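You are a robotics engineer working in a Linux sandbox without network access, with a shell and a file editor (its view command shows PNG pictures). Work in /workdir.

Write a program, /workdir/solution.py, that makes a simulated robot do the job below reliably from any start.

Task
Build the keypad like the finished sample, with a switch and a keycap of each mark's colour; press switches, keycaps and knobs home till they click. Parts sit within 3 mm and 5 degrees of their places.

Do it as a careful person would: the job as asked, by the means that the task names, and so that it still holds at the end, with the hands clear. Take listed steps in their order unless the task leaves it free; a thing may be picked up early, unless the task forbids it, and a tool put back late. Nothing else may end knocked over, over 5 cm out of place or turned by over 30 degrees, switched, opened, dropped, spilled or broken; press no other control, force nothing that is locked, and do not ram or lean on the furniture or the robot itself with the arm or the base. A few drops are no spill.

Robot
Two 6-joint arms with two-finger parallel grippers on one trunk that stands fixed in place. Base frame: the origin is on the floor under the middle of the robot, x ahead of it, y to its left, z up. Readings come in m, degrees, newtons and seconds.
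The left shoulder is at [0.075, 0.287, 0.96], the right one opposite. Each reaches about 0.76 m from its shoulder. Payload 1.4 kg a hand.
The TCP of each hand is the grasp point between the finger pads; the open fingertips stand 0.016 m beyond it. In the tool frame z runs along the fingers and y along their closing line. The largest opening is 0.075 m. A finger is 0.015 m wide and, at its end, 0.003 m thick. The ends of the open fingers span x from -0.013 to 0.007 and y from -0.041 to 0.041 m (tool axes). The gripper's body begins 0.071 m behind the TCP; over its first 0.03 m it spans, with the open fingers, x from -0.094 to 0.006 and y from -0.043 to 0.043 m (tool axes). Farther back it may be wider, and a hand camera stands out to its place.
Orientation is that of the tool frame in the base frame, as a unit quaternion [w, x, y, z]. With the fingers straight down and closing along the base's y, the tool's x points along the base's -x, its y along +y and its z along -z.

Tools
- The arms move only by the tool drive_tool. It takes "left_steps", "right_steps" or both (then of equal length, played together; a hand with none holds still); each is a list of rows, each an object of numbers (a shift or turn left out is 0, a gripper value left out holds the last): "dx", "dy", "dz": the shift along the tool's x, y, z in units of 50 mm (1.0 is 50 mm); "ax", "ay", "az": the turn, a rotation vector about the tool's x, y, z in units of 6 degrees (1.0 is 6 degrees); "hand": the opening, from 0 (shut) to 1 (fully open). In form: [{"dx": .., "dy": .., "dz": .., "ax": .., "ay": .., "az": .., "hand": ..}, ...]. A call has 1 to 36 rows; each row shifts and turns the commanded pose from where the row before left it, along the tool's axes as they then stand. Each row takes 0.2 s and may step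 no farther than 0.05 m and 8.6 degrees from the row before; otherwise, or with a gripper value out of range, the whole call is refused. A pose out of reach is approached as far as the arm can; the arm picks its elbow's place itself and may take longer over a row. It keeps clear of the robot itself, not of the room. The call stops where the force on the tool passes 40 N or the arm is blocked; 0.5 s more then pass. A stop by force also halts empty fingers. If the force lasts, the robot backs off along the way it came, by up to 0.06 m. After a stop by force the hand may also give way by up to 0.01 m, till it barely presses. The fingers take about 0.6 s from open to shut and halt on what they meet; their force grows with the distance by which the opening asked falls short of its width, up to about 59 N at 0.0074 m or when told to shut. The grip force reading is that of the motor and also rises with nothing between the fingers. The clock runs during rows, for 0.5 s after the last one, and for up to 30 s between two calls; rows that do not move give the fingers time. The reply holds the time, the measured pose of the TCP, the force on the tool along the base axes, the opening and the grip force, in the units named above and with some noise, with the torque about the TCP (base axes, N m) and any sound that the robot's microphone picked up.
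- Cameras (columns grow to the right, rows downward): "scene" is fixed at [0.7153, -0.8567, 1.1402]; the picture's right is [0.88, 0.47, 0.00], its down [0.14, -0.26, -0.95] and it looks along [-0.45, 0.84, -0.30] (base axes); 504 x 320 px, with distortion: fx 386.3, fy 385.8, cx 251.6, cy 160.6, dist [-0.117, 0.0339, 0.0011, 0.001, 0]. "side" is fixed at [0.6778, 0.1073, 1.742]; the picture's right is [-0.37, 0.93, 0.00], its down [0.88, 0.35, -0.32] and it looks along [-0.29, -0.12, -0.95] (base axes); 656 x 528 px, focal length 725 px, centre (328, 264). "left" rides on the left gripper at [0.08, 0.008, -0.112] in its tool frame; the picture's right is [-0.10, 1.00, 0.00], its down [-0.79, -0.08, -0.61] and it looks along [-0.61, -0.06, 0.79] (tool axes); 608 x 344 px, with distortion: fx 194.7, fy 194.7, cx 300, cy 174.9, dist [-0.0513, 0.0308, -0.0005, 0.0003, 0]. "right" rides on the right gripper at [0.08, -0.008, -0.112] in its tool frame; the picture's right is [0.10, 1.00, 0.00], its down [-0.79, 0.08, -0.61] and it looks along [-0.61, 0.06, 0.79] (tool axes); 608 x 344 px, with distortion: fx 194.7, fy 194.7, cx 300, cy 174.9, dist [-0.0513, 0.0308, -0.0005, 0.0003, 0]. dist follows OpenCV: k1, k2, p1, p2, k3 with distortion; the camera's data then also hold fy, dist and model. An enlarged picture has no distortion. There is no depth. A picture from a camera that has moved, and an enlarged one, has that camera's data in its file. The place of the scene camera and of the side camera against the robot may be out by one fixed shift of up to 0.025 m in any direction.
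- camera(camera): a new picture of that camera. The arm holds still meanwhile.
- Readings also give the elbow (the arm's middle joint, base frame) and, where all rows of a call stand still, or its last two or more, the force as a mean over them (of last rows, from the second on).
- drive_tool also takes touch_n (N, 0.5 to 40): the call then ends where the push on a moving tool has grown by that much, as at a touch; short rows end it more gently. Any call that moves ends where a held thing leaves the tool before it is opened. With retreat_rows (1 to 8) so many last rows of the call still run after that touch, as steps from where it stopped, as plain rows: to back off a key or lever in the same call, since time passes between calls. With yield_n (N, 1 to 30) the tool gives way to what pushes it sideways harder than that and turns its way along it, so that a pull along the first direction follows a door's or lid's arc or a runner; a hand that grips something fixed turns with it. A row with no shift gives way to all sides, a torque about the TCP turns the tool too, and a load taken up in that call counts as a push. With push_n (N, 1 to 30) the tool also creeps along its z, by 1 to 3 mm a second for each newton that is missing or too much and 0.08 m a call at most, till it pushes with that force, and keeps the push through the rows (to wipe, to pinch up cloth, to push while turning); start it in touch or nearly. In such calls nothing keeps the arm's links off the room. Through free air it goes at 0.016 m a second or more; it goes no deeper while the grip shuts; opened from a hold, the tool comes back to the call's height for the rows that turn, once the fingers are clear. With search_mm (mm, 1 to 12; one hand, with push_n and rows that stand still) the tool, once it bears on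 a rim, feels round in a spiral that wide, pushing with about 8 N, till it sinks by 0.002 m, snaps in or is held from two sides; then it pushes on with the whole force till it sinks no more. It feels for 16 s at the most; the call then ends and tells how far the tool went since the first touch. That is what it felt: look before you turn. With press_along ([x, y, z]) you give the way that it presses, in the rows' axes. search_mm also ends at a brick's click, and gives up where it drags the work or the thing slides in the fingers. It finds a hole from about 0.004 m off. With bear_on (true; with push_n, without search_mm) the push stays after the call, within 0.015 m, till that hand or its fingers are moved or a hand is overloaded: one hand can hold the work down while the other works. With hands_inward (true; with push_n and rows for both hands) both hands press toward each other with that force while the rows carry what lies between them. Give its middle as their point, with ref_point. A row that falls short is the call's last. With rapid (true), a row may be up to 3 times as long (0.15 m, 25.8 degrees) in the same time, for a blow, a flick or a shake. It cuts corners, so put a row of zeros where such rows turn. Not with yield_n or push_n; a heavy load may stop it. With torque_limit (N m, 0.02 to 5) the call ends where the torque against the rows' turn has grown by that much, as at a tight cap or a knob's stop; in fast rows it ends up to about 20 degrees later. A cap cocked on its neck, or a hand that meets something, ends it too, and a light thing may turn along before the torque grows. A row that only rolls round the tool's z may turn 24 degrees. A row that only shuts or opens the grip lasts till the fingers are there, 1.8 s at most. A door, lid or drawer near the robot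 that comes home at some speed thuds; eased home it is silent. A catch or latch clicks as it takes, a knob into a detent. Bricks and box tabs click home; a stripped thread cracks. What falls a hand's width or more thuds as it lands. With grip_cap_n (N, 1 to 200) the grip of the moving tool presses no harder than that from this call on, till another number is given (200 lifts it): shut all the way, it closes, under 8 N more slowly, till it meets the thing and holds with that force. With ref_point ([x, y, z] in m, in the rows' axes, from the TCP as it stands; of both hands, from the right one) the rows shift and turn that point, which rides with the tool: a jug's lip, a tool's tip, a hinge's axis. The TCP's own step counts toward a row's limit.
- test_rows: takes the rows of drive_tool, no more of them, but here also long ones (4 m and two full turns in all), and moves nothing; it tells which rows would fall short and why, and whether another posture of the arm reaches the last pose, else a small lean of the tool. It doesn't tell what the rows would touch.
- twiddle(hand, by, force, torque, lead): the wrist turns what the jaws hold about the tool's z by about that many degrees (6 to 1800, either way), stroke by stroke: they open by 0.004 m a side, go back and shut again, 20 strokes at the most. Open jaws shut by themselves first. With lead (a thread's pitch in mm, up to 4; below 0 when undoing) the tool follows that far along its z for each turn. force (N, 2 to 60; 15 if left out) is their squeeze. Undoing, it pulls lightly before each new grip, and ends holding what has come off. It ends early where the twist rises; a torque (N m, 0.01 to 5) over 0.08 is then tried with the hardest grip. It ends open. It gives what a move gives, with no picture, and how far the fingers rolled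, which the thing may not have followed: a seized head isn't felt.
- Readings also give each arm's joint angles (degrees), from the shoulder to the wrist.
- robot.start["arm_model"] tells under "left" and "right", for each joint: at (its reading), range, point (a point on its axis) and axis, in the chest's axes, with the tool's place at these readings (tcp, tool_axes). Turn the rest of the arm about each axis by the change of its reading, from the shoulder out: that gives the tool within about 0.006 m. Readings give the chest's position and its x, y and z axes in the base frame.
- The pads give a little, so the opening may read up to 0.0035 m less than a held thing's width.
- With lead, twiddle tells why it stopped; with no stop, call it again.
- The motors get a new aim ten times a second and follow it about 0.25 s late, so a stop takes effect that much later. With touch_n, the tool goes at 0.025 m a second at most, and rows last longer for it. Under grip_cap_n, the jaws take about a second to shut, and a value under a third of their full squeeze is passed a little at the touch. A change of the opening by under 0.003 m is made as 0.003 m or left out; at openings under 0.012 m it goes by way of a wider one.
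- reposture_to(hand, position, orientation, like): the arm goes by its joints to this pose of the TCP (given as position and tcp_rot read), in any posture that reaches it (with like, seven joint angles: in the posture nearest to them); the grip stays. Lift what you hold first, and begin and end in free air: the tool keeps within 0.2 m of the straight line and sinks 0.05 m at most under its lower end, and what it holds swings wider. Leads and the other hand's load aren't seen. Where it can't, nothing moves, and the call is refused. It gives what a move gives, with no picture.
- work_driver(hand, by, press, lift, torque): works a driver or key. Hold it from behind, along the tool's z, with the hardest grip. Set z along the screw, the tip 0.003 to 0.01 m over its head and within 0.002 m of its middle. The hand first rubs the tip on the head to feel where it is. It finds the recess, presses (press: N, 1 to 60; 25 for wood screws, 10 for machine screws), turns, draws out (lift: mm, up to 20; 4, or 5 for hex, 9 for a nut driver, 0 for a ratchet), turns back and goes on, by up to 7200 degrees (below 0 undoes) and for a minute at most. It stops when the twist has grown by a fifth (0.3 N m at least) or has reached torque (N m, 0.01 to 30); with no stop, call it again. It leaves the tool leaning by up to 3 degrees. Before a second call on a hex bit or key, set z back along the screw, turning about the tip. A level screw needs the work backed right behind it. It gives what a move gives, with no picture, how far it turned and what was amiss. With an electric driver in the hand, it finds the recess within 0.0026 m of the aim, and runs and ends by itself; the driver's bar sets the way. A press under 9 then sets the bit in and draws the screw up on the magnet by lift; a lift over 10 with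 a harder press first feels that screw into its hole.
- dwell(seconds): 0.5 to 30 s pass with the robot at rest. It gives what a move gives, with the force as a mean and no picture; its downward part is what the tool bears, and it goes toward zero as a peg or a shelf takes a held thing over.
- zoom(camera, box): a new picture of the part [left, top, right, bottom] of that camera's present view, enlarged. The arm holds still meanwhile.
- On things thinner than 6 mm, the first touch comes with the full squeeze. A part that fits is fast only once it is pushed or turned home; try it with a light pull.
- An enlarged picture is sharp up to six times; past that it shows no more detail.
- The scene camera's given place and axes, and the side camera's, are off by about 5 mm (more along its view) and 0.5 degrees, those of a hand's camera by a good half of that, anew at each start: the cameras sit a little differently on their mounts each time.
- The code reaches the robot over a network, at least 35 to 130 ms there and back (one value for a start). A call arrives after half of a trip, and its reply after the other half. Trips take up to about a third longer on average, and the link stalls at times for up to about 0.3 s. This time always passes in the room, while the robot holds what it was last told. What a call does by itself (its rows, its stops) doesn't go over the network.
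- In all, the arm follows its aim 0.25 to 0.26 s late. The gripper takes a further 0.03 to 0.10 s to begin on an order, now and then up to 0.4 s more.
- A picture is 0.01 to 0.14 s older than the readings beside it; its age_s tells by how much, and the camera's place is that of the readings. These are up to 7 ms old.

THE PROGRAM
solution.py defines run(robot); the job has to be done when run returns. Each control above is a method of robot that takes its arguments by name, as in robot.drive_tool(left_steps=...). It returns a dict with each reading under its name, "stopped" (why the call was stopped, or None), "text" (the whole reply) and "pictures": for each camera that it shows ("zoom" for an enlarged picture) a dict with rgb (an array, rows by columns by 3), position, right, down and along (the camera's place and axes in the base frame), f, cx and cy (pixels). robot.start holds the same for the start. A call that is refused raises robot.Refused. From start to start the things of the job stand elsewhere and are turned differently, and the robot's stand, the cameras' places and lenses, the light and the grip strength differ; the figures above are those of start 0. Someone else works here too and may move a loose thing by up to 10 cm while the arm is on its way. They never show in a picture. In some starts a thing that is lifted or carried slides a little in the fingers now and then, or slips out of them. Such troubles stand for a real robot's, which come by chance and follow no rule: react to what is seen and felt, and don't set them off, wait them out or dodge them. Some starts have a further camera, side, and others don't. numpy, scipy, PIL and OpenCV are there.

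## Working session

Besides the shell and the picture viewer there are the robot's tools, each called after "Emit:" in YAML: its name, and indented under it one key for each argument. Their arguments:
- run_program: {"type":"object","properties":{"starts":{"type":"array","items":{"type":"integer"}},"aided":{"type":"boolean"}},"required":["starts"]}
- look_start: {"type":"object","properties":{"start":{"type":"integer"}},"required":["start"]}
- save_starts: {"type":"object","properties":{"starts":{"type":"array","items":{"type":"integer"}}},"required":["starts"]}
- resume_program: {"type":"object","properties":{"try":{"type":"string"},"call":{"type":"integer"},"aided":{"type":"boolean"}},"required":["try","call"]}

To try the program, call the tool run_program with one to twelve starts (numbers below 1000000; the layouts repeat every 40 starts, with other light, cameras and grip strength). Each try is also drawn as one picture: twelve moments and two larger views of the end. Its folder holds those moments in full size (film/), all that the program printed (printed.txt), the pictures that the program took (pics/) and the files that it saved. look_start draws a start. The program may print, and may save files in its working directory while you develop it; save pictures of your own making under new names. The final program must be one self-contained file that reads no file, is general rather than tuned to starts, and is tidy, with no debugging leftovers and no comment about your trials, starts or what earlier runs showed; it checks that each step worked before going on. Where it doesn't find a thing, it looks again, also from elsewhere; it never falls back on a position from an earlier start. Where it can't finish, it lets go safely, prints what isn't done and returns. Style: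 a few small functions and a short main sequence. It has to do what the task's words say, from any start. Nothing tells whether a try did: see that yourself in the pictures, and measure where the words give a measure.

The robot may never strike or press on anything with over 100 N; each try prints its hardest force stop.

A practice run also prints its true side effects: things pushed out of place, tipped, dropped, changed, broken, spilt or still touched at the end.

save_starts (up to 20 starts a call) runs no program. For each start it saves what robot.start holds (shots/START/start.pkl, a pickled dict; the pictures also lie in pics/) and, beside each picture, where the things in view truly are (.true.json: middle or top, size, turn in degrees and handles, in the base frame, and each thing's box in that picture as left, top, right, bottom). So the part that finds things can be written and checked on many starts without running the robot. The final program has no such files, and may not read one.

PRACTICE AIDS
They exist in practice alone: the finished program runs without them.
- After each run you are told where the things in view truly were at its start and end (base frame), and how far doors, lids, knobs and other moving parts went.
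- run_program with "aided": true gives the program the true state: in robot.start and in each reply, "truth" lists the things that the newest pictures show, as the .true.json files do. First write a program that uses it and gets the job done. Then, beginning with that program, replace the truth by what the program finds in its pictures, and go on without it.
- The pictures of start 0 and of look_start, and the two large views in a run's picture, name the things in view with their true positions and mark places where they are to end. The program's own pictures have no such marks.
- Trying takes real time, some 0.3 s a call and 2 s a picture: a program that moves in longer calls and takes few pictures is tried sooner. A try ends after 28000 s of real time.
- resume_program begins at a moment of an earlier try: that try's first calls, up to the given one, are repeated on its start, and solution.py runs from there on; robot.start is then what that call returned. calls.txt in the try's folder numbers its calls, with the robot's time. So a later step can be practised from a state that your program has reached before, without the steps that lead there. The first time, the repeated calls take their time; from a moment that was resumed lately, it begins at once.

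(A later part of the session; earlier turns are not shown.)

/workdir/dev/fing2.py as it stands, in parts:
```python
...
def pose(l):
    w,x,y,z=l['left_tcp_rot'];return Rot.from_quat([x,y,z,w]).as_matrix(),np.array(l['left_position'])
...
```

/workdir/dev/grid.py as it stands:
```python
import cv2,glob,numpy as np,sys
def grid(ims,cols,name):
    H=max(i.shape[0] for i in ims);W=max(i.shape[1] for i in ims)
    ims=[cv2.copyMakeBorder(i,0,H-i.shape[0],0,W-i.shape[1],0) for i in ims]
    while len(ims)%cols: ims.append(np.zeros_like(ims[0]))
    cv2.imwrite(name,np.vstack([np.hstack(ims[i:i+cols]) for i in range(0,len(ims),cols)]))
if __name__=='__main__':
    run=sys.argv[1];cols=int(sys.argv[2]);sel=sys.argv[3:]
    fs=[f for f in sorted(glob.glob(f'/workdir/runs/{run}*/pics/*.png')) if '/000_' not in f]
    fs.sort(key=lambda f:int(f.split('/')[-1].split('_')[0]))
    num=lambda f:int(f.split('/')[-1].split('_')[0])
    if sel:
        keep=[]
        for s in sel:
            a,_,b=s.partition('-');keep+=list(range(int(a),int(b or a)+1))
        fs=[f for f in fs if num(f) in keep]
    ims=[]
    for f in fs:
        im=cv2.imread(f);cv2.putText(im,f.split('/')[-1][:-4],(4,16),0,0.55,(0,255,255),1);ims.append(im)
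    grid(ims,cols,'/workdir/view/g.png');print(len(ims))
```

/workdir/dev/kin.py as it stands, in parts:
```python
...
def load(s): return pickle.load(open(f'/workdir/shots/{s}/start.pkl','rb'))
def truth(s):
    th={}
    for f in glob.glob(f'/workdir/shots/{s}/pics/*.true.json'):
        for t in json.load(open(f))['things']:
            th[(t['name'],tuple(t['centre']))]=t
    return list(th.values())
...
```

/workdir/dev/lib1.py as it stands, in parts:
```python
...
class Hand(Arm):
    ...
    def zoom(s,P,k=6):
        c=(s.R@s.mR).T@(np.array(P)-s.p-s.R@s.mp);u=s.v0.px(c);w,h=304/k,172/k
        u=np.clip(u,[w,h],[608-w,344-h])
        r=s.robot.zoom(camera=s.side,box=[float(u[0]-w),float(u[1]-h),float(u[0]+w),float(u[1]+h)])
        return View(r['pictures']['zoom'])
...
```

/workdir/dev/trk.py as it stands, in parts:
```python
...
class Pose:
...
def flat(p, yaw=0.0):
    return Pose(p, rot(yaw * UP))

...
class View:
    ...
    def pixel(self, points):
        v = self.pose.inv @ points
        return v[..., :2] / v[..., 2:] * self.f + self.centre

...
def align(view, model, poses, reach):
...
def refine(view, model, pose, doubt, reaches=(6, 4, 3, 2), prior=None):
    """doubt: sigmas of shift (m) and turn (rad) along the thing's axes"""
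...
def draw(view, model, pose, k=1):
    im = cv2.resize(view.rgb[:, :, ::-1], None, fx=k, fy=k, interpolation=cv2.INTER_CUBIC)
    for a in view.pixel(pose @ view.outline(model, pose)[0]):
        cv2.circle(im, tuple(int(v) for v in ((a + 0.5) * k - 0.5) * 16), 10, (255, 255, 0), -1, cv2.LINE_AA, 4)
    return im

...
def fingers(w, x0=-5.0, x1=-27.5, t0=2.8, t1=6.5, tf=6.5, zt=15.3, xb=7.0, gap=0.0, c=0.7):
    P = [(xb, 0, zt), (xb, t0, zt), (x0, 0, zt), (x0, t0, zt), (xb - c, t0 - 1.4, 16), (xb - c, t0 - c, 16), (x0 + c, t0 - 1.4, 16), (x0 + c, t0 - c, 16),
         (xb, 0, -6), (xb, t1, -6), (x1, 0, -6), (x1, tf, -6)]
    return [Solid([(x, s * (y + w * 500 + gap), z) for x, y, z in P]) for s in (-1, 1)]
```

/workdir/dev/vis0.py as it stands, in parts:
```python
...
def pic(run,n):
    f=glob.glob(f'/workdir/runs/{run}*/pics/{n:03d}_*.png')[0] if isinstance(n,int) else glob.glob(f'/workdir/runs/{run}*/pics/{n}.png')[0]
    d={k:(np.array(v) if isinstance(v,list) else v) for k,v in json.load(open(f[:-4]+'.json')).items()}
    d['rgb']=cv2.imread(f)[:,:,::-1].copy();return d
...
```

Emit:
run_program:
  starts: [2,3,6,11,14,31]

```text
start 2: the program ran to its end; ended at 20 s after 20 calls; force stops 0; side effects: none; picture: runs/022_start2/film.png
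truly, at the start (base frame, m): keypad case middle [0.551, 0.13, 0.768], turned 153.0 degrees; keypad bezel middle [0.402, 0.077, 0.754], turned -86.0 degrees; green key switch middle [0.43, 0.208, 0.758], turned -72.0 degrees; green keycap middle [0.438, -0.13, 0.755], turned 178.0 degrees; red key switch middle [0.373, 0.2, 0.758], turned -161.0 degrees; red keycap middle [0.514, -0.211, 0.755], turned -157.0 degrees; blue key switch middle [0.415, -0.046, 0.758], turned -145.0 degrees; blue keycap middle [0.468, 0.039, 0.755], turned 124.0 degrees; yellow key switch middle [0.5, -0.035, 0.758], turned -138.0 degrees; yellow keycap middle [0.353, -0.073, 0.755], turned -104.0 degrees; purple key switch middle [0.549, -0.009, 0.758], turned 5.0 degrees; purple keycap middle [0.479, -0.087, 0.755], turned 18.0 degrees; orange key switch middle [0.422, 0.35, 0.758], turned 0.0 degrees; orange keycap middle [0.526, 0.035, 0.755], turned -107.0 degrees; brass knob middle [0.578, 0.03, 0.758], turned -103.0 degrees; brass knob middle [0.598, -0.156, 0.758], turned -167.0 degrees
truly, at the end (base frame, m): keypad case middle [0.551, 0.13, 0.768], turned 153.0 degrees; keypad bezel middle [0.402, 0.077, 0.754], turned -86.0 degrees; green key switch middle [0.43, 0.208, 0.758], turned -72.0 degrees; green keycap middle [0.438, -0.13, 0.755], turned 178.0 degrees; red key switch middle [0.373, 0.2, 0.758], turned -161.0 degrees; red keycap middle [0.514, -0.211, 0.755], turned -157.0 degrees; blue key switch middle [0.415, -0.046, 0.758], turned -145.0 degrees; blue keycap middle [0.468, 0.039, 0.755], turned 124.0 degrees; yellow key switch middle [0.5, -0.035, 0.758], turned -138.0 degrees; yellow keycap middle [0.353, -0.073, 0.755], turned -104.0 degrees; purple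 key switch middle [0.549, -0.009, 0.758], turned 5.0 degrees; purple keycap middle [0.479, -0.087, 0.755], turned 18.0 degrees; orange key switch middle [0.422, 0.35, 0.758], turned 0.0 degrees; orange keycap middle [0.526, 0.035, 0.755], turned -107.0 degrees; brass knob middle [0.578, 0.03, 0.758], turned -103.0 degrees; brass knob middle [0.598, -0.156, 0.758], turned -167.0 degrees

start 3: the program ran to its end; ended at 21 s after 20 calls; force stops 0; side effects: none; picture: runs/022_start3/film.png
truly, at the start (base frame, m): keypad case middle [0.502, -0.021, 0.768], turned -89.0 degrees; keypad bezel middle [0.416, -0.033, 0.754], turned -99.0 degrees; green key switch middle [0.401, 0.313, 0.758], turned -95.0 degrees; green keycap middle [0.418, 0.117, 0.755], turned 131.0 degrees; red key switch middle [0.444, 0.174, 0.758], turned -111.0 degrees; red keycap middle [0.608, -0.129, 0.755], turned -177.0 degrees; blue key switch middle [0.355, 0.1, 0.758], turned -70.0 degrees; blue keycap middle [0.484, -0.189, 0.755], turned 94.0 degrees; yellow key switch middle [0.386, 0.162, 0.758], turned -39.0 degrees; yellow keycap middle [0.387, -0.174, 0.755], turned 156.0 degrees; purple key switch middle [0.564, 0.056, 0.758], turned -61.0 degrees; purple keycap middle [0.494, -0.288, 0.755], turned -91.0 degrees; orange key switch middle [0.352, 0.014, 0.758], turned -75.0 degrees; orange keycap middle [0.588, -0.195, 0.755], turned -113.0 degrees; brass knob middle [0.343, -0.082, 0.758], turned -84.0 degrees; brass knob middle [0.573, -0.279, 0.758], turned 103.0 degrees
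truly, at the end (base frame, m): keypad case middle [0.502, -0.021, 0.768], turned -89.0 degrees; keypad bezel middle [0.416, -0.033, 0.754], turned -99.0 degrees; green key switch middle [0.401, 0.313, 0.758], turned -95.0 degrees; green keycap middle [0.418, 0.117, 0.755], turned 131.0 degrees; red key switch middle [0.444, 0.174, 0.758], turned -111.0 degrees; red keycap middle [0.608, -0.129, 0.755], turned -177.0 degrees; blue key switch middle [0.355, 0.1, 0.758], turned -70.0 degrees; blue keycap middle [0.484, -0.189, 0.755], turned 94.0 degrees; yellow key switch middle [0.386, 0.162, 0.758], turned -39.0 degrees; yellow keycap middle [0.387, -0.174, 0.755], turned 156.0 degrees; purple key switch middle [0.564, 0.056, 0.758], turned -61.0 degrees; purple keycap middle [0.494, -0.288, 0.755], turned -91.0 degrees; orange key switch middle [0.352, 0.014, 0.758], turned -75.0 degrees; orange keycap middle [0.588, -0.195, 0.755], turned -113.0 degrees; brass knob middle [0.343, -0.082, 0.758], turned -84.0 degrees; brass knob middle [0.573, -0.279, 0.758], turned 103.0 degrees

start 6: the program ran to its end; ended at 20 s after 20 calls; force stops 0; side effects: none; picture: runs/022_start6/film.png
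truly, at the start (base frame, m): keypad case middle [0.574, -0.115, 0.768], turned -85.0 degrees; keypad bezel middle [0.378, 0.127, 0.754], turned 83.0 degrees; green key switch middle [0.582, 0.022, 0.758], turned 74.0 degrees; green keycap middle [0.502, 0.062, 0.755], turned -70.0 degrees; red key switch middle [0.448, 0.227, 0.758], turned 85.0 degrees; red keycap middle [0.489, -0.154, 0.755], turned 64.0 degrees; blue key switch middle [0.356, -0.055, 0.758], turned -134.0 degrees; blue keycap middle [0.361, -0.141, 0.755], turned 179.0 degrees; yellow key switch middle [0.457, -0.099, 0.758], turned 105.0 degrees; yellow keycap middle [0.422, -0.016, 0.755], turned -74.0 degrees; purple key switch middle [0.405, 0.27, 0.758], turned -171.0 degrees; purple keycap middle [0.437, -0.236, 0.755], turned -65.0 degrees; orange key switch middle [0.547, 0.058, 0.758], turned -19.0 degrees; orange keycap middle [0.406, -0.061, 0.755], turned 13.0 degrees; brass knob middle [0.404, -0.162, 0.758], turned 72.0 degrees; brass knob middle [0.594, -0.246, 0.758], turned 60.0 degrees
truly, at the end (base frame, m): keypad case middle [0.574, -0.115, 0.768], turned -85.0 degrees; keypad bezel middle [0.378, 0.127, 0.754], turned 83.0 degrees; green key switch middle [0.582, 0.022, 0.758], turned 74.0 degrees; green keycap middle [0.502, 0.062, 0.755], turned -70.0 degrees; red key switch middle [0.448, 0.227, 0.758], turned 85.0 degrees; red keycap middle [0.489, -0.154, 0.755], turned 64.0 degrees; blue key switch middle [0.356, -0.055, 0.758], turned -134.0 degrees; blue keycap middle [0.361, -0.141, 0.755], turned 179.0 degrees; yellow key switch middle [0.457, -0.099, 0.758], turned 105.0 degrees; yellow keycap middle [0.422, -0.016, 0.755], turned -74.0 degrees; purple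 key switch middle [0.405, 0.27, 0.758], turned -171.0 degrees; purple keycap middle [0.437, -0.236, 0.755], turned -65.0 degrees; orange key switch middle [0.547, 0.058, 0.758], turned -19.0 degrees; orange keycap middle [0.406, -0.061, 0.755], turned 13.0 degrees; brass knob middle [0.404, -0.162, 0.758], turned 72.0 degrees; brass knob middle [0.594, -0.246, 0.758], turned 60.0 degrees

start 11: the program ran to its end; ended at 19 s after 20 calls; force stops 0; side effects: none; picture: runs/022_start11/film.png
truly, at the start (base frame, m): keypad case middle [0.575, 0.075, 0.768], turned -92.0 degrees; keypad bezel middle [0.469, 0.103, 0.754], turned -91.0 degrees; green key switch middle [0.458, 0.319, 0.758], turned -85.0 degrees; green keycap middle [0.516, -0.075, 0.755], turned 97.0 degrees; red key switch middle [0.483, 0.269, 0.758], turned 124.0 degrees; red keycap middle [0.549, -0.194, 0.755], turned 131.0 degrees; blue key switch middle [0.522, 0.104, 0.758], turned 127.0 degrees; blue keycap middle [0.448, -0.017, 0.755], turned 77.0 degrees; yellow key switch middle [0.497, 0.355, 0.758], turned -142.0 degrees; yellow keycap middle [0.595, -0.05, 0.755], turned 81.0 degrees; purple key switch middle [0.516, -0.023, 0.758], turned 153.0 degrees; purple keycap middle [0.415, -0.141, 0.755], turned -154.0 degrees; orange key switch middle [0.411, -0.064, 0.758], turned 79.0 degrees; orange keycap middle [0.636, -0.018, 0.755], turned 57.0 degrees; brass knob middle [0.464, 0.223, 0.758], turned -95.0 degrees; brass knob middle [0.486, -0.181, 0.758], turned -60.0 degrees
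truly, at the end (base frame, m): keypad case middle [0.575, 0.075, 0.768], turned -92.0 degrees; keypad bezel middle [0.469, 0.103, 0.754], turned -91.0 degrees; green key switch middle [0.458, 0.319, 0.758], turned -85.0 degrees; green keycap middle [0.516, -0.075, 0.755], turned 97.0 degrees; red key switch middle [0.483, 0.269, 0.758], turned 124.0 degrees; red keycap middle [0.549, -0.194, 0.755], turned 131.0 degrees; blue key switch middle [0.522, 0.104, 0.758], turned 127.0 degrees; blue keycap middle [0.448, -0.017, 0.755], turned 77.0 degrees; yellow key switch middle [0.497, 0.355, 0.758], turned -142.0 degrees; yellow keycap middle [0.595, -0.05, 0.755], turned 81.0 degrees; purple key switch middle [0.516, -0.023, 0.758], turned 153.0 degrees; purple keycap middle [0.415, -0.141, 0.755], turned -154.0 degrees; orange key switch middle [0.411, -0.064, 0.758], turned 79.0 degrees; orange keycap middle [0.636, -0.018, 0.755], turned 57.0 degrees; brass knob middle [0.464, 0.223, 0.758], turned -95.0 degrees; brass knob middle [0.486, -0.181, 0.758], turned -60.0 degrees

start 14: the program ran to its end; ended at 22 s after 20 calls; force stops 0; side effects: none; picture: runs/022_start14/film.png
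truly, at the start (base frame, m): keypad case middle [0.592, -0.068, 0.768], turned -170.0 degrees; keypad bezel middle [0.513, -0.146, 0.754], turned 0.0 degrees; green key switch middle [0.409, 0.077, 0.758], turned -101.0 degrees; green keycap middle [0.509, -0.307, 0.755], turned 78.0 degrees; red key switch middle [0.401, 0.22, 0.758], turned 116.0 degrees; red keycap middle [0.634, -0.331, 0.755], turned 154.0 degrees; blue key switch middle [0.413, 0.148, 0.758], turned 117.0 degrees; blue keycap middle [0.418, -0.031, 0.755], turned -161.0 degrees; yellow key switch middle [0.565, 0.014, 0.758], turned 167.0 degrees; yellow keycap middle [0.488, 0.037, 0.755], turned 19.0 degrees; purple key switch middle [0.475, 0.092, 0.758], turned 128.0 degrees; purple keycap middle [0.549, -0.305, 0.755], turned 94.0 degrees; orange key switch middle [0.503, -0.228, 0.758], turned 75.0 degrees; orange keycap middle [0.645, -0.149, 0.755], turned 113.0 degrees; brass knob middle [0.458, -0.077, 0.758], turned -144.0 degrees; brass knob middle [0.62, -0.219, 0.758], turned 78.0 degrees
truly, at the end (base frame, m): keypad case middle [0.592, -0.068, 0.768], turned -170.0 degrees; keypad bezel middle [0.513, -0.146, 0.754], turned 0.0 degrees; green key switch middle [0.409, 0.077, 0.758], turned -101.0 degrees; green keycap middle [0.509, -0.307, 0.755], turned 78.0 degrees; red key switch middle [0.401, 0.22, 0.758], turned 116.0 degrees; red keycap middle [0.634, -0.331, 0.755], turned 154.0 degrees; blue key switch middle [0.413, 0.148, 0.758], turned 117.0 degrees; blue keycap middle [0.418, -0.031, 0.755], turned -161.0 degrees; yellow key switch middle [0.565, 0.014, 0.758], turned 167.0 degrees; yellow keycap middle [0.488, 0.037, 0.755], turned 19.0 degrees; purple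 key switch middle [0.475, 0.092, 0.758], turned 128.0 degrees; purple keycap middle [0.549, -0.305, 0.755], turned 94.0 degrees; orange key switch middle [0.503, -0.228, 0.758], turned 75.0 degrees; orange keycap middle [0.645, -0.149, 0.755], turned 113.0 degrees; brass knob middle [0.458, -0.077, 0.758], turned -144.0 degrees; brass knob middle [0.62, -0.219, 0.758], turned 78.0 degrees

start 31: the program ran to its end; ended at 19 s after 20 calls; force stops 0; side effects: none; picture: runs/022_start31/film.png
truly, at the start (base frame, m): keypad case middle [0.616, -0.015, 0.768], turned -77.0 degrees; keypad bezel middle [0.455, -0.03, 0.754], turned -90.0 degrees; green key switch middle [0.386, 0.085, 0.758], turned -104.0 degrees; green keycap middle [0.653, -0.193, 0.755], turned 92.0 degrees; red key switch middle [0.38, -0.042, 0.758], turned -91.0 degrees; red keycap middle [0.525, -0.13, 0.755], turned -12.0 degrees; blue key switch middle [0.493, 0.287, 0.758], turned -62.0 degrees; blue keycap middle [0.462, -0.168, 0.755], turned -16.0 degrees; yellow key switch middle [0.489, 0.151, 0.758], turned 82.0 degrees; yellow keycap middle [0.519, -0.184, 0.755], turned -13.0 degrees; purple key switch middle [0.483, 0.201, 0.758], turned -15.0 degrees; purple keycap middle [0.537, -0.024, 0.755], turned 176.0 degrees; orange key switch middle [0.544, 0.034, 0.758], turned -74.0 degrees; orange keycap middle [0.564, -0.316, 0.755], turned 74.0 degrees; brass knob middle [0.615, -0.142, 0.758], turned -47.0 degrees; brass knob middle [0.452, -0.241, 0.758], turned 41.0 degrees
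truly, at the end (base frame, m): keypad case middle [0.616, -0.015, 0.768], turned -77.0 degrees; keypad bezel middle [0.455, -0.03, 0.754], turned -90.0 degrees; green key switch middle [0.386, 0.085, 0.758], turned -104.0 degrees; green keycap middle [0.653, -0.193, 0.755], turned 92.0 degrees; red key switch middle [0.38, -0.042, 0.758], turned -91.0 degrees; red keycap middle [0.525, -0.13, 0.755], turned -12.0 degrees; blue key switch middle [0.493, 0.287, 0.758], turned -62.0 degrees; blue keycap middle [0.462, -0.168, 0.755], turned -16.0 degrees; yellow key switch middle [0.489, 0.151, 0.758], turned 82.0 degrees; yellow keycap middle [0.519, -0.184, 0.755], turned -13.0 degrees; purple key switch middle [0.483, 0.201, 0.758], turned -15.0 degrees; purple keycap middle [0.537, -0.024, 0.755], turned 176.0 degrees; orange key switch middle [0.544, 0.034, 0.758], turned -74.0 degrees; orange keycap middle [0.564, -0.316, 0.755], turned 74.0 degrees; brass knob middle [0.615, -0.142, 0.758], turned -47.0 degrees; brass knob middle [0.452, -0.241, 0.758], turned 41.0 degrees
```

```bash
cd /workdir/dev; cat > sv.py <<'E'
from arm import *
import pickle,glob
from kin import truth
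from grid import grid
def surveys(): return {int(f.split('start')[1].split('/')[0]):pickle.load(open(f,'rb')) for f in sorted(glob.glob('/workdir/runs/*/survey.pkl'))}
if __name__=='__main__':
    S=surveys();ims=[]
    for s in (6,31):
        for st in S[s]:
            v=View(st['wide']);im=v.rgb[:,:,::-1].copy()
            for t in truth(s):
                u=v.pixel(np.array(t['centre']));cv2.circle(im,tuple(u.astype(int).tolist()),2,(255,255,0),-1)
            ims.append(im)
    grid(ims,3,'/workdir/view/g.png')
E
python3 sv.py
```

```text
(no output)
```

View /workdir/view/g.png

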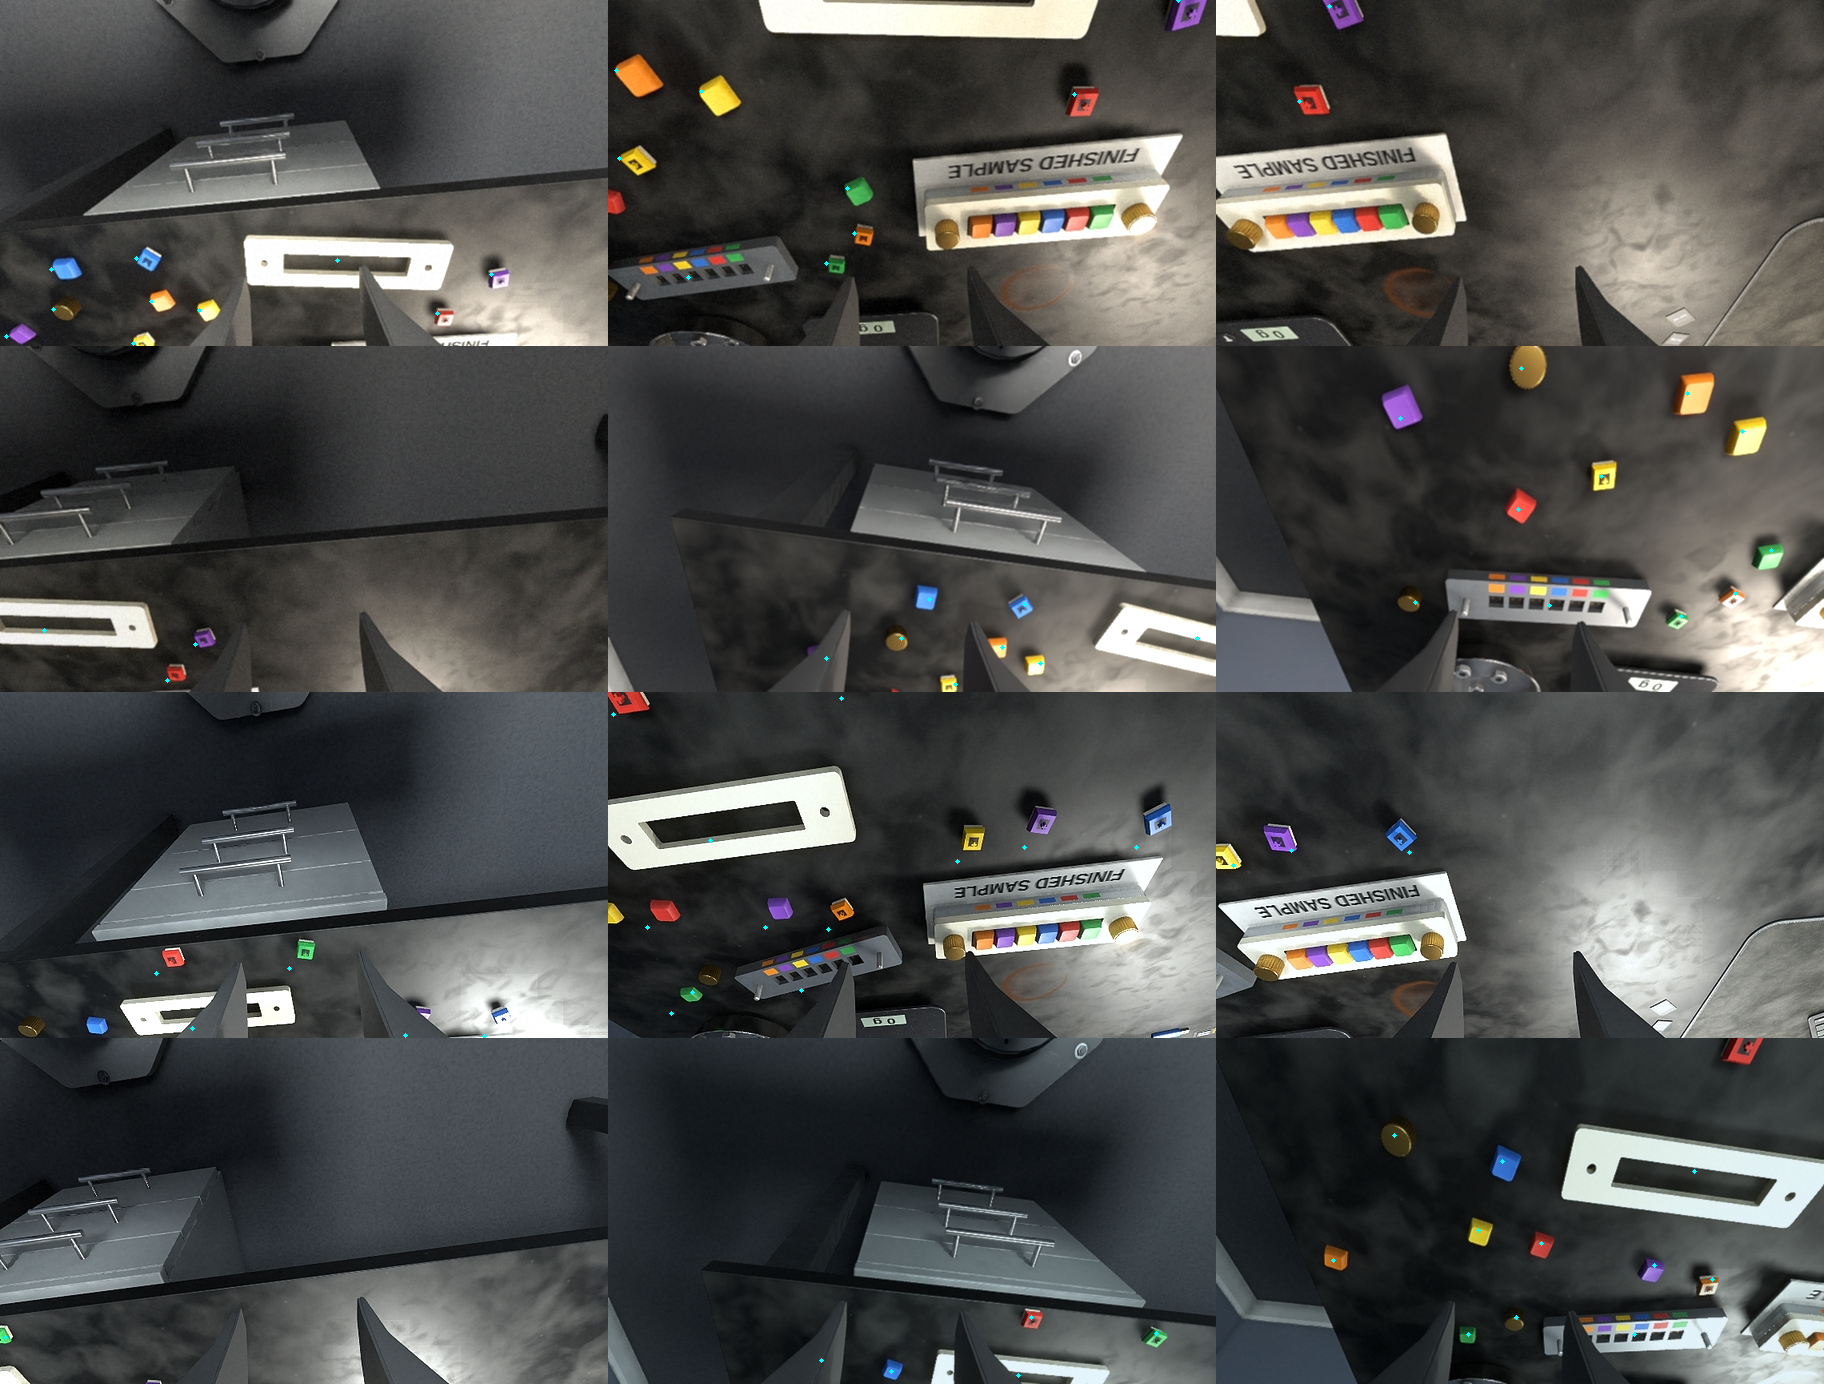

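```bash
cd /workdir/dev; cat > sv2.py <<'E'
from sv import *
import copy
def moved(solid,pose): 
    s=copy.copy(solid);s.ends=pose@solid.ends
    tr=lambda P:np.concatenate([P[...,:3]@pose.R.T,P[...,3:]-(P[...,:3]@pose.R.T@pose.p)[...,None]],-1)
    s.faces,s.planes=tr(solid.faces),tr(solid.planes);return s
def model_of(t):
    n=t['name'];M=CASE if 'case' in n else BEZEL if 'bezel' in n else SWITCH if 'switch' in n else CAP if 'keycap' in n else KNOB
    return M,flat(t['centre'][:2]+[0.752 if M is CASE else 0.75],np.radians(t['yaw']))
if __name__=='__main__':
  S=surveys()
  for s in S:
    W=[moved(x,p) for t in truth(s) for M,p in [model_of(t)] for x in M[:2 if M is SWITCH else 99]]
    for st in S[s]:
        v=View(st['wide']);v.screens=[(fingers(st['w']),st['tcp'])]
        sc,p=align(v,W,[Pose()],45)
        if sc<0: continue
        p,q=refine(v,W,p,[.03]*3+[.08]*3,(14,10,8,6,4,3,2))
        e=st['tcp'].inv@p.inv@st['tcp']
        print(s,st['side'],st['tcp'].p.round(2),round(q,2),len(v.cost[0]),e)
E
python3 sv2.py
```

```text
11 left [0.3  0.1  0.92] 0.64 264 <[-2.97  8.65  2.03] [0.04 3.33 1.8 ]>
11 left [0.45 0.11 0.92] 0.74 1144 <[-1.5   6.2   7.39] [0.19 3.52 2.19]>
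11 left [0.48 0.36 0.92] 0.79 658 <[-1.63 -1.2   5.86] [2.38 2.13 1.71]>
11 left [0.3  0.38 0.92] 0.85 86 <[  1.89 -16.42   0.37] [ 0.74  0.93 -0.28]>
11 right [ 0.3  -0.17  0.92] 0.85 178 <[4.85 2.72 2.53] [-1.02 -2.35  0.14]>
11 right [ 0.46 -0.16  0.92] 0.7 932 <[2.17 2.77 1.06] [-0.97 -1.6   0.4 ]>
14 left [0.3  0.1  0.92] 0.78 182 <[-9.53 -1.75 -8.03] [0.43 1.   1.9 ]>
14 left [0.45 0.11 0.92] 0.81 979 <[ 2.11 -4.26 -2.93] [-0.26 -2.8   1.95]>
14 left [0.48 0.36 0.92] 0.6 56 <[ -0.57 -19.82  29.07] [-2.5  -0.07  2.26]>
14 left [0.3  0.38 0.92] 0.68 126 <[-22.17   6.97  22.55] [2.63 1.02 3.96]>
14 right [ 0.3  -0.17  0.92] 0.82 171 <[-2.    0.98 -6.  ] [ 0.74  0.48 -0.95]>
14 right [ 0.46 -0.16  0.92] 0.83 861 <[ 2.08  2.95 -4.05] [ 0.58 -0.26 -1.12]>
2 left [0.3  0.1  0.92] 0.81 431 <[-3.73  5.98 -1.07] [-0.68  1.23  1.31]>
2 left [0.45 0.11 0.92] 0.76 1068 <[-0.04  3.88  1.05] [-0.28  1.21  1.71]>
2 left [0.48 0.36 0.92] 0.74 549 <[-0.71 -1.46 -0.41] [0.29 1.17 1.45]>
2 left [0.3  0.38 0.92] 0.89 256 <[-2.19 -3.55 -0.99] [0.54 0.9  1.3 ]>
2 right [ 0.3  -0.17  0.92] 0.85 266 <[-6.02 -6.13 -4.88] [4.46 2.63 1.74]>
2 right [ 0.46 -0.16  0.92] 0.77 672 <[-1.47 -4.28  0.62] [3.59 3.39 1.2 ]>
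3 left [0.3  0.1  0.92] 0.3 483 <[10.47 10.62 11.71] [-0.23 -4.61  0.66]>
3 left [0.45 0.11 0.92] 0.65 985 <[3.16 5.55 5.25] [-1.57  1.36  5.13]>
3 left [0.48 0.36 0.92] 0.65 182 <[8.8  2.32 3.43] [0.6  0.52 4.16]>
3 left [0.3  0.38 0.92] 0.66 144 <[-5.25 -1.29  1.11] [1.28 4.69 4.64]>
3 right [ 0.3  -0.17  0.92] 0.85 397 <[2.02 1.36 0.69] [0.12 1.39 2.53]>
3 right [ 0.46 -0.16  0.92] 0.82 1059 <[ 1.97 -0.24  4.57] [-0.6   1.55  2.25]>
31 left [0.3  0.1  0.92] 0.78 387 <[-1.21 -9.84 -4.36] [ 1.32 -3.73  1.45]>
31 left [0.45 0.11 0.92] 0.83 1020 <[-1.09 -9.36 -7.13] [ 1.   -3.96  1.31]>
31 left [0.48 0.36 0.92] 0.75 192 <[-5.41  1.94  0.45] [-0.03 -3.14  1.73]>
31 left [0.3  0.38 0.92] 0.49 42 <[ 16.76  18.03 -31.46] [-2.35 -2.   -0.37]>
31 right [ 0.3  -0.17  0.92] 0.79 239 <[ 0.56 -1.68 -3.79] [ 0.57  0.08 -1.  ]>
31 right [ 0.46 -0.16  0.92] 0.85 1014 <[ 1.93  0.15 -2.76] [ 0.23  0.33 -1.41]>
6 left [0.3  0.1  0.92] 0.84 518 <[ 3.03 -2.92 -2.81] [1.3  0.49 0.12]>
6 left [0.45 0.11 0.92] 0.78 900 <[ 4.55 -3.19 -3.13] [1.18 0.04 0.02]>
6 left [0.48 0.36 0.92] 0.78 136 <[3.24 1.28 1.66] [ 2.49 -0.45 -0.65]>
6 left [0.3  0.38 0.92] 0.89 267 <[-2.57 -4.45  2.58] [ 1.7  -1.33  0.49]>
6 right [ 0.3  -0.17  0.92] 0.67 340 <[-3.36 -0.45  3.23] [-0.61 -0.11 -2.48]>
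6 right [ 0.46 -0.16  0.92] 0.73 851 <[-1.26 -0.54  3.74] [-0.45 -0.54 -2.19]>
```

```bash
cd /workdir/dev; cat dim2.py | head -45; cat vis0.py; cd ..; ls runs/020_start12 | tail -42 | tr '\n' ' '; K=0.75 python3 - <<'E'
import sys,os;sys.path.insert(0,'dev')
import cv2,glob
from grid import grid
fs=sorted(glob.glob('runs/020_start12/fit_*'))
sel=[f for f in fs if int(f.split('_l')[1][:3]) in (45,47,52,54,56,58)]
grid([cv2.imread(f) for f in sel],3,'view/g.png');print(sel)
E
```

```text
from trk import *
import inspect,sys
from vis0 import pic
def dims(fn,items,keys,iters=6,doubt=[.01]*3+[.1]*3,**fixed):
    par={k:v.default for k,v in inspect.signature(fn).parameters.items()};par.update(fixed)
    for it in range(iters):
        H=np.eye(len(keys))*4;g=np.zeros(len(keys));M=fn(**par);Ms=[fn(**{**par,k:par[k]+0.03}) for k in keys];qs=[]
        for item in items:
            v=item[0];item[1],q=refine(v,M,item[1],doubt,(4,3,2));pose=item[1];qs.append(q)
            P,n=v.outline(M,pose,3);u=v.pixel(pose@P);off,st=v.nearest_edges(u,n,4 if it<iters-2 else 2)
            local=v.pose.inv@pose;vv=local@P
            pull=np.c_[n,-(n*vv[:,:2]).sum(1)/vv[:,2]]*(v.f/vv[:,2:])@local.R;J=np.c_[pull,np.cross(P,pull)]
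            cols=[]
            for m in Ms:
                E=np.vstack([s.edges(pose.inv@v.pose.p) for s in m]);d=E[:,1]-E[:,0]
                t=np.clip(((P[:,None]-E[:,0])*d).sum(2)/(d*d).sum(1),0,1);Q=E[:,0]+t[...,None]*d
                Q=Q[np.arange(len(P)),np.linalg.norm(Q-P[:,None],axis=2).argmin(1)]
                cols.append(np.clip(((v.pixel(pose@Q)-u)*n).sum(1)/0.03,-15,15))
            D=np.array(cols).T;w=st/(1+(off/(1.5 if it<iters-2 else .6))**2)
            A=J.T*w@J+np.diag(np.array(doubt)**-2.);B=J.T*w@D
            H+=D.T*w@D-B.T@np.linalg.solve(A,B);g+=D.T*w@off-B.T@np.linalg.solve(A,J.T*w@off)
        d=np.linalg.solve(H,g)
        for k,x in zip(keys,d): par[k]+=x
    print({k:round(float(par[k]),2) for k in keys},np.round(qs,2),np.sqrt(np.diag(np.linalg.inv(H))).round(2));return fn(**par)
def show(M,items,cols=2,crop=None):
    ims=[]
    for v,p in items:
        if crop:
            u=(v.pixel(p@[0,0,0.006])).astype(int).clip(crop,np.array([608,344])-crop);k=2
            ims.append(draw(v,M,p,k)[k*(u[1]-crop):k*(u[1]+crop),k*(u[0]-crop):k*(u[0]+crop)])
        else: ims.append(draw(v,M,p))
    while len(ims)%cols: ims.append(ims[0]*0)
    cv2.imwrite('/workdir/view/g.png',np.vstack([np.hstack(ims[i:i+cols]) for i in range(0,len(ims),cols)]))
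def start(run,n,M,p,yaws,reach=80):
    v=View(pic(run,n));s,pose=align(v,M,[flat(p,np.radians(y)) for y in yaws],reach)
    pose,q=refine(v,M,pose,[.01]*3+[.1]*3,(10,8,6,4,3,2));print(run,n,round(s,2),round(q,2),pose);return [v,pose]
if __name__=='__main__':
    I=[start('015',n,case(),[0.52,0.07,0.75],[-92,-90,-88]) for n in(19,23)]+[start('011',n,case(),[0.52,0.07,0.75],[-92,-90,-88]) for n in(27,35)]
    M=dims(case,I,['h','r','sock','mw','mh','my','fw','fh','fz','px','pr','ph','pc','L','W'],12)
    show(M,I)
    I=[start('015',n,bezel(),[0.405,0.07,0.75],[-92,-90,-88]) for n in(27,30)]
    M=dims(bezel,I,['h','r','wx','wy','wr','hr','px'],10)
import numpy as np, cv2, json, glob
def pic(run,n):
    f=glob.glob(f'/workdir/runs/{run}*/pics/{n:03d}_*.png')[0] if isinstance(n,int) else glob.glob(f'/workdir/runs/{run}*/pics/{n}.png')[0]
    d={k:(np.array(v) if isinstance(v,list) else v) for k,v in json.load(open(f[:-4]+'.json')).items()}
    d['rgb']=cv2.imread(f)[:,:,::-1].copy();return d
def proj(p,P):
    v=(np.asarray(P)-p['position'])@np.array([p['right'],p['down'],p['along']]).T
    return v[...,:2]/v[...,2:]*p['f']+[p['cx'],p['cy']]
def rect(p,c,z,hx,hy,res):
    X,Y=np.meshgrid(np.arange(-hx,hx,res),np.arange(-hy,hy,res),indexing='ij')
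    u=proj(p,np.stack([X+c[0],Y+c[1],X*0+z],-1)).astype(np.float32)
    return cv2.remap(p['rgb'],u[...,0],u[...,1],cv2.INTER_CUBIC)
fit_l028_held.jpg fit_l029_case.jpg fit_l030_held.jpg fit_l031_case.jpg fit_l032_held.jpg fit_l033_case.jpg fit_l034_held.jpg fit_l035_case.jpg fit_l036_held.jpg fit_l037_case.jpg fit_l038_held.jpg fit_l039_case.jpg fit_l040_case.jpg fit_l041_lies.jpg fit_l042_case.jpg fit_l043_case.jpg fit_l044_case.jpg fit_l045_case.jpg fit_l046_lies.jpg fit_l047_part.jpg fit_l048_part.jpg fit_l049_part.jpg fit_l050_held.jpg fit_l051_case.jpg fit_l052_held.jpg fit_l053_case.jpg fit_l054_held.jpg fit_l055_case.jpg fit_l056_held.jpg fit_l057_case.jpg fit_l058_held.jpg fit_l059_case.jpg fit_l060_case.jpg fit_l061_lies.jpg fit_l062_case.jpg fit_l063_case.jpg fit_l064_case.jpg fit_l065_case.jpg fit_l066_lies.jpg pics printed.txt solution.py ['runs/020_start12/fit_l045_case.jpg', 'runs/020_start12/fit_l047_part.jpg', 'runs/020_start12/fit_l052_held.jpg', 'runs/020_start12/fit_l054_held.jpg', 'runs/020_start12/fit_l056_held.jpg', 'runs/020_start12/fit_l058_held.jpg']
```

View /workdir/view/g.png

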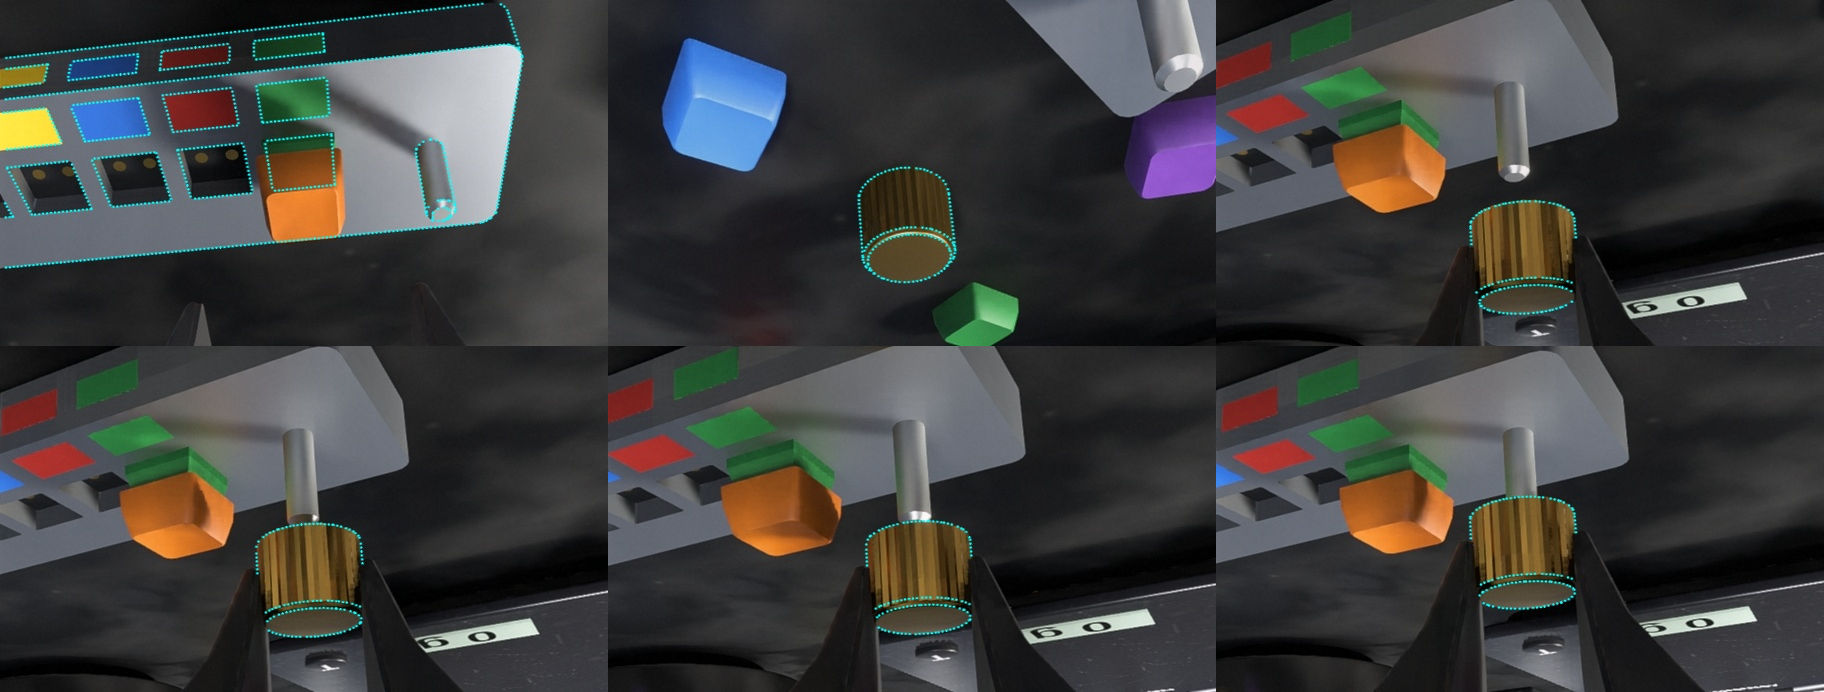

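```bash
cd /workdir/dev; ls ../runs/020_start12/pics/*.png | tail -14 | tr '\n' ' '; cat > k1.py <<'E'
from sv2 import *
from vis0 import pic
import glob
ns=[int(f.split('/')[-1][:3]) for f in sorted(glob.glob('/workdir/runs/020_start12/pics/*zoom.png'))]
ims=[]
for n,z in ((ns[-1],22),(ns[-5],24)):
    v=View(pic('020',n));s,p=align(v,CASE,[flat([0.52,0.07,0.752],np.radians(y)) for y in(-92,-90,-88)],70);p,q=refine(v,CASE,p,LOOSE,(10,8,6,4,3,2))
    k=p@flat([-0.076,0,z*MM]);u=v.pixel(k@[0,0,.008]).astype(int);print(n,q,u)
    for M in (KNOB,[]):
        im=draw(v,M+CASE,p,4) if 0 else (draw(v,M,k,4) if M else cv2.resize(v.rgb[:,:,::-1],None,fx=4,fy=4,interpolation=cv2.INTER_CUBIC))
        ims.append(im[max(0,4*(u[1]-70)):4*(u[1]+70),4*(u[0]-70):4*(u[0]+70)])
for n in ns[-13:-10]:
    v=View(pic('020',n));ims.append(cv2.resize(v.rgb[40:,150:458,::-1],None,fx=1.8,fy=1.8,interpolation=cv2.INTER_CUBIC))
grid(ims,4,'/workdir/view/g.png')
E
python3 k1.py
```

```text
../runs/020_start12/pics/102_zoom.png ../runs/020_start12/pics/104_zoom.png ../runs/020_start12/pics/107_zoom.png ../runs/020_start12/pics/109_zoom.png ../runs/020_start12/pics/115_zoom.png ../runs/020_start12/pics/117_zoom.png ../runs/020_start12/pics/120_zoom.png ../runs/020_start12/pics/122_zoom.png ../runs/020_start12/pics/124_zoom.png ../runs/020_start12/pics/128_zoom.png ../runs/020_start12/pics/131_zoom.png ../runs/020_start12/pics/133_zoom.png ../runs/020_start12/pics/141_zoom.png ../runs/020_start12/pics/144_zoom.png 144 0.753046989440918 [305 175]
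128 0.7253473401069641 [303 184]
```

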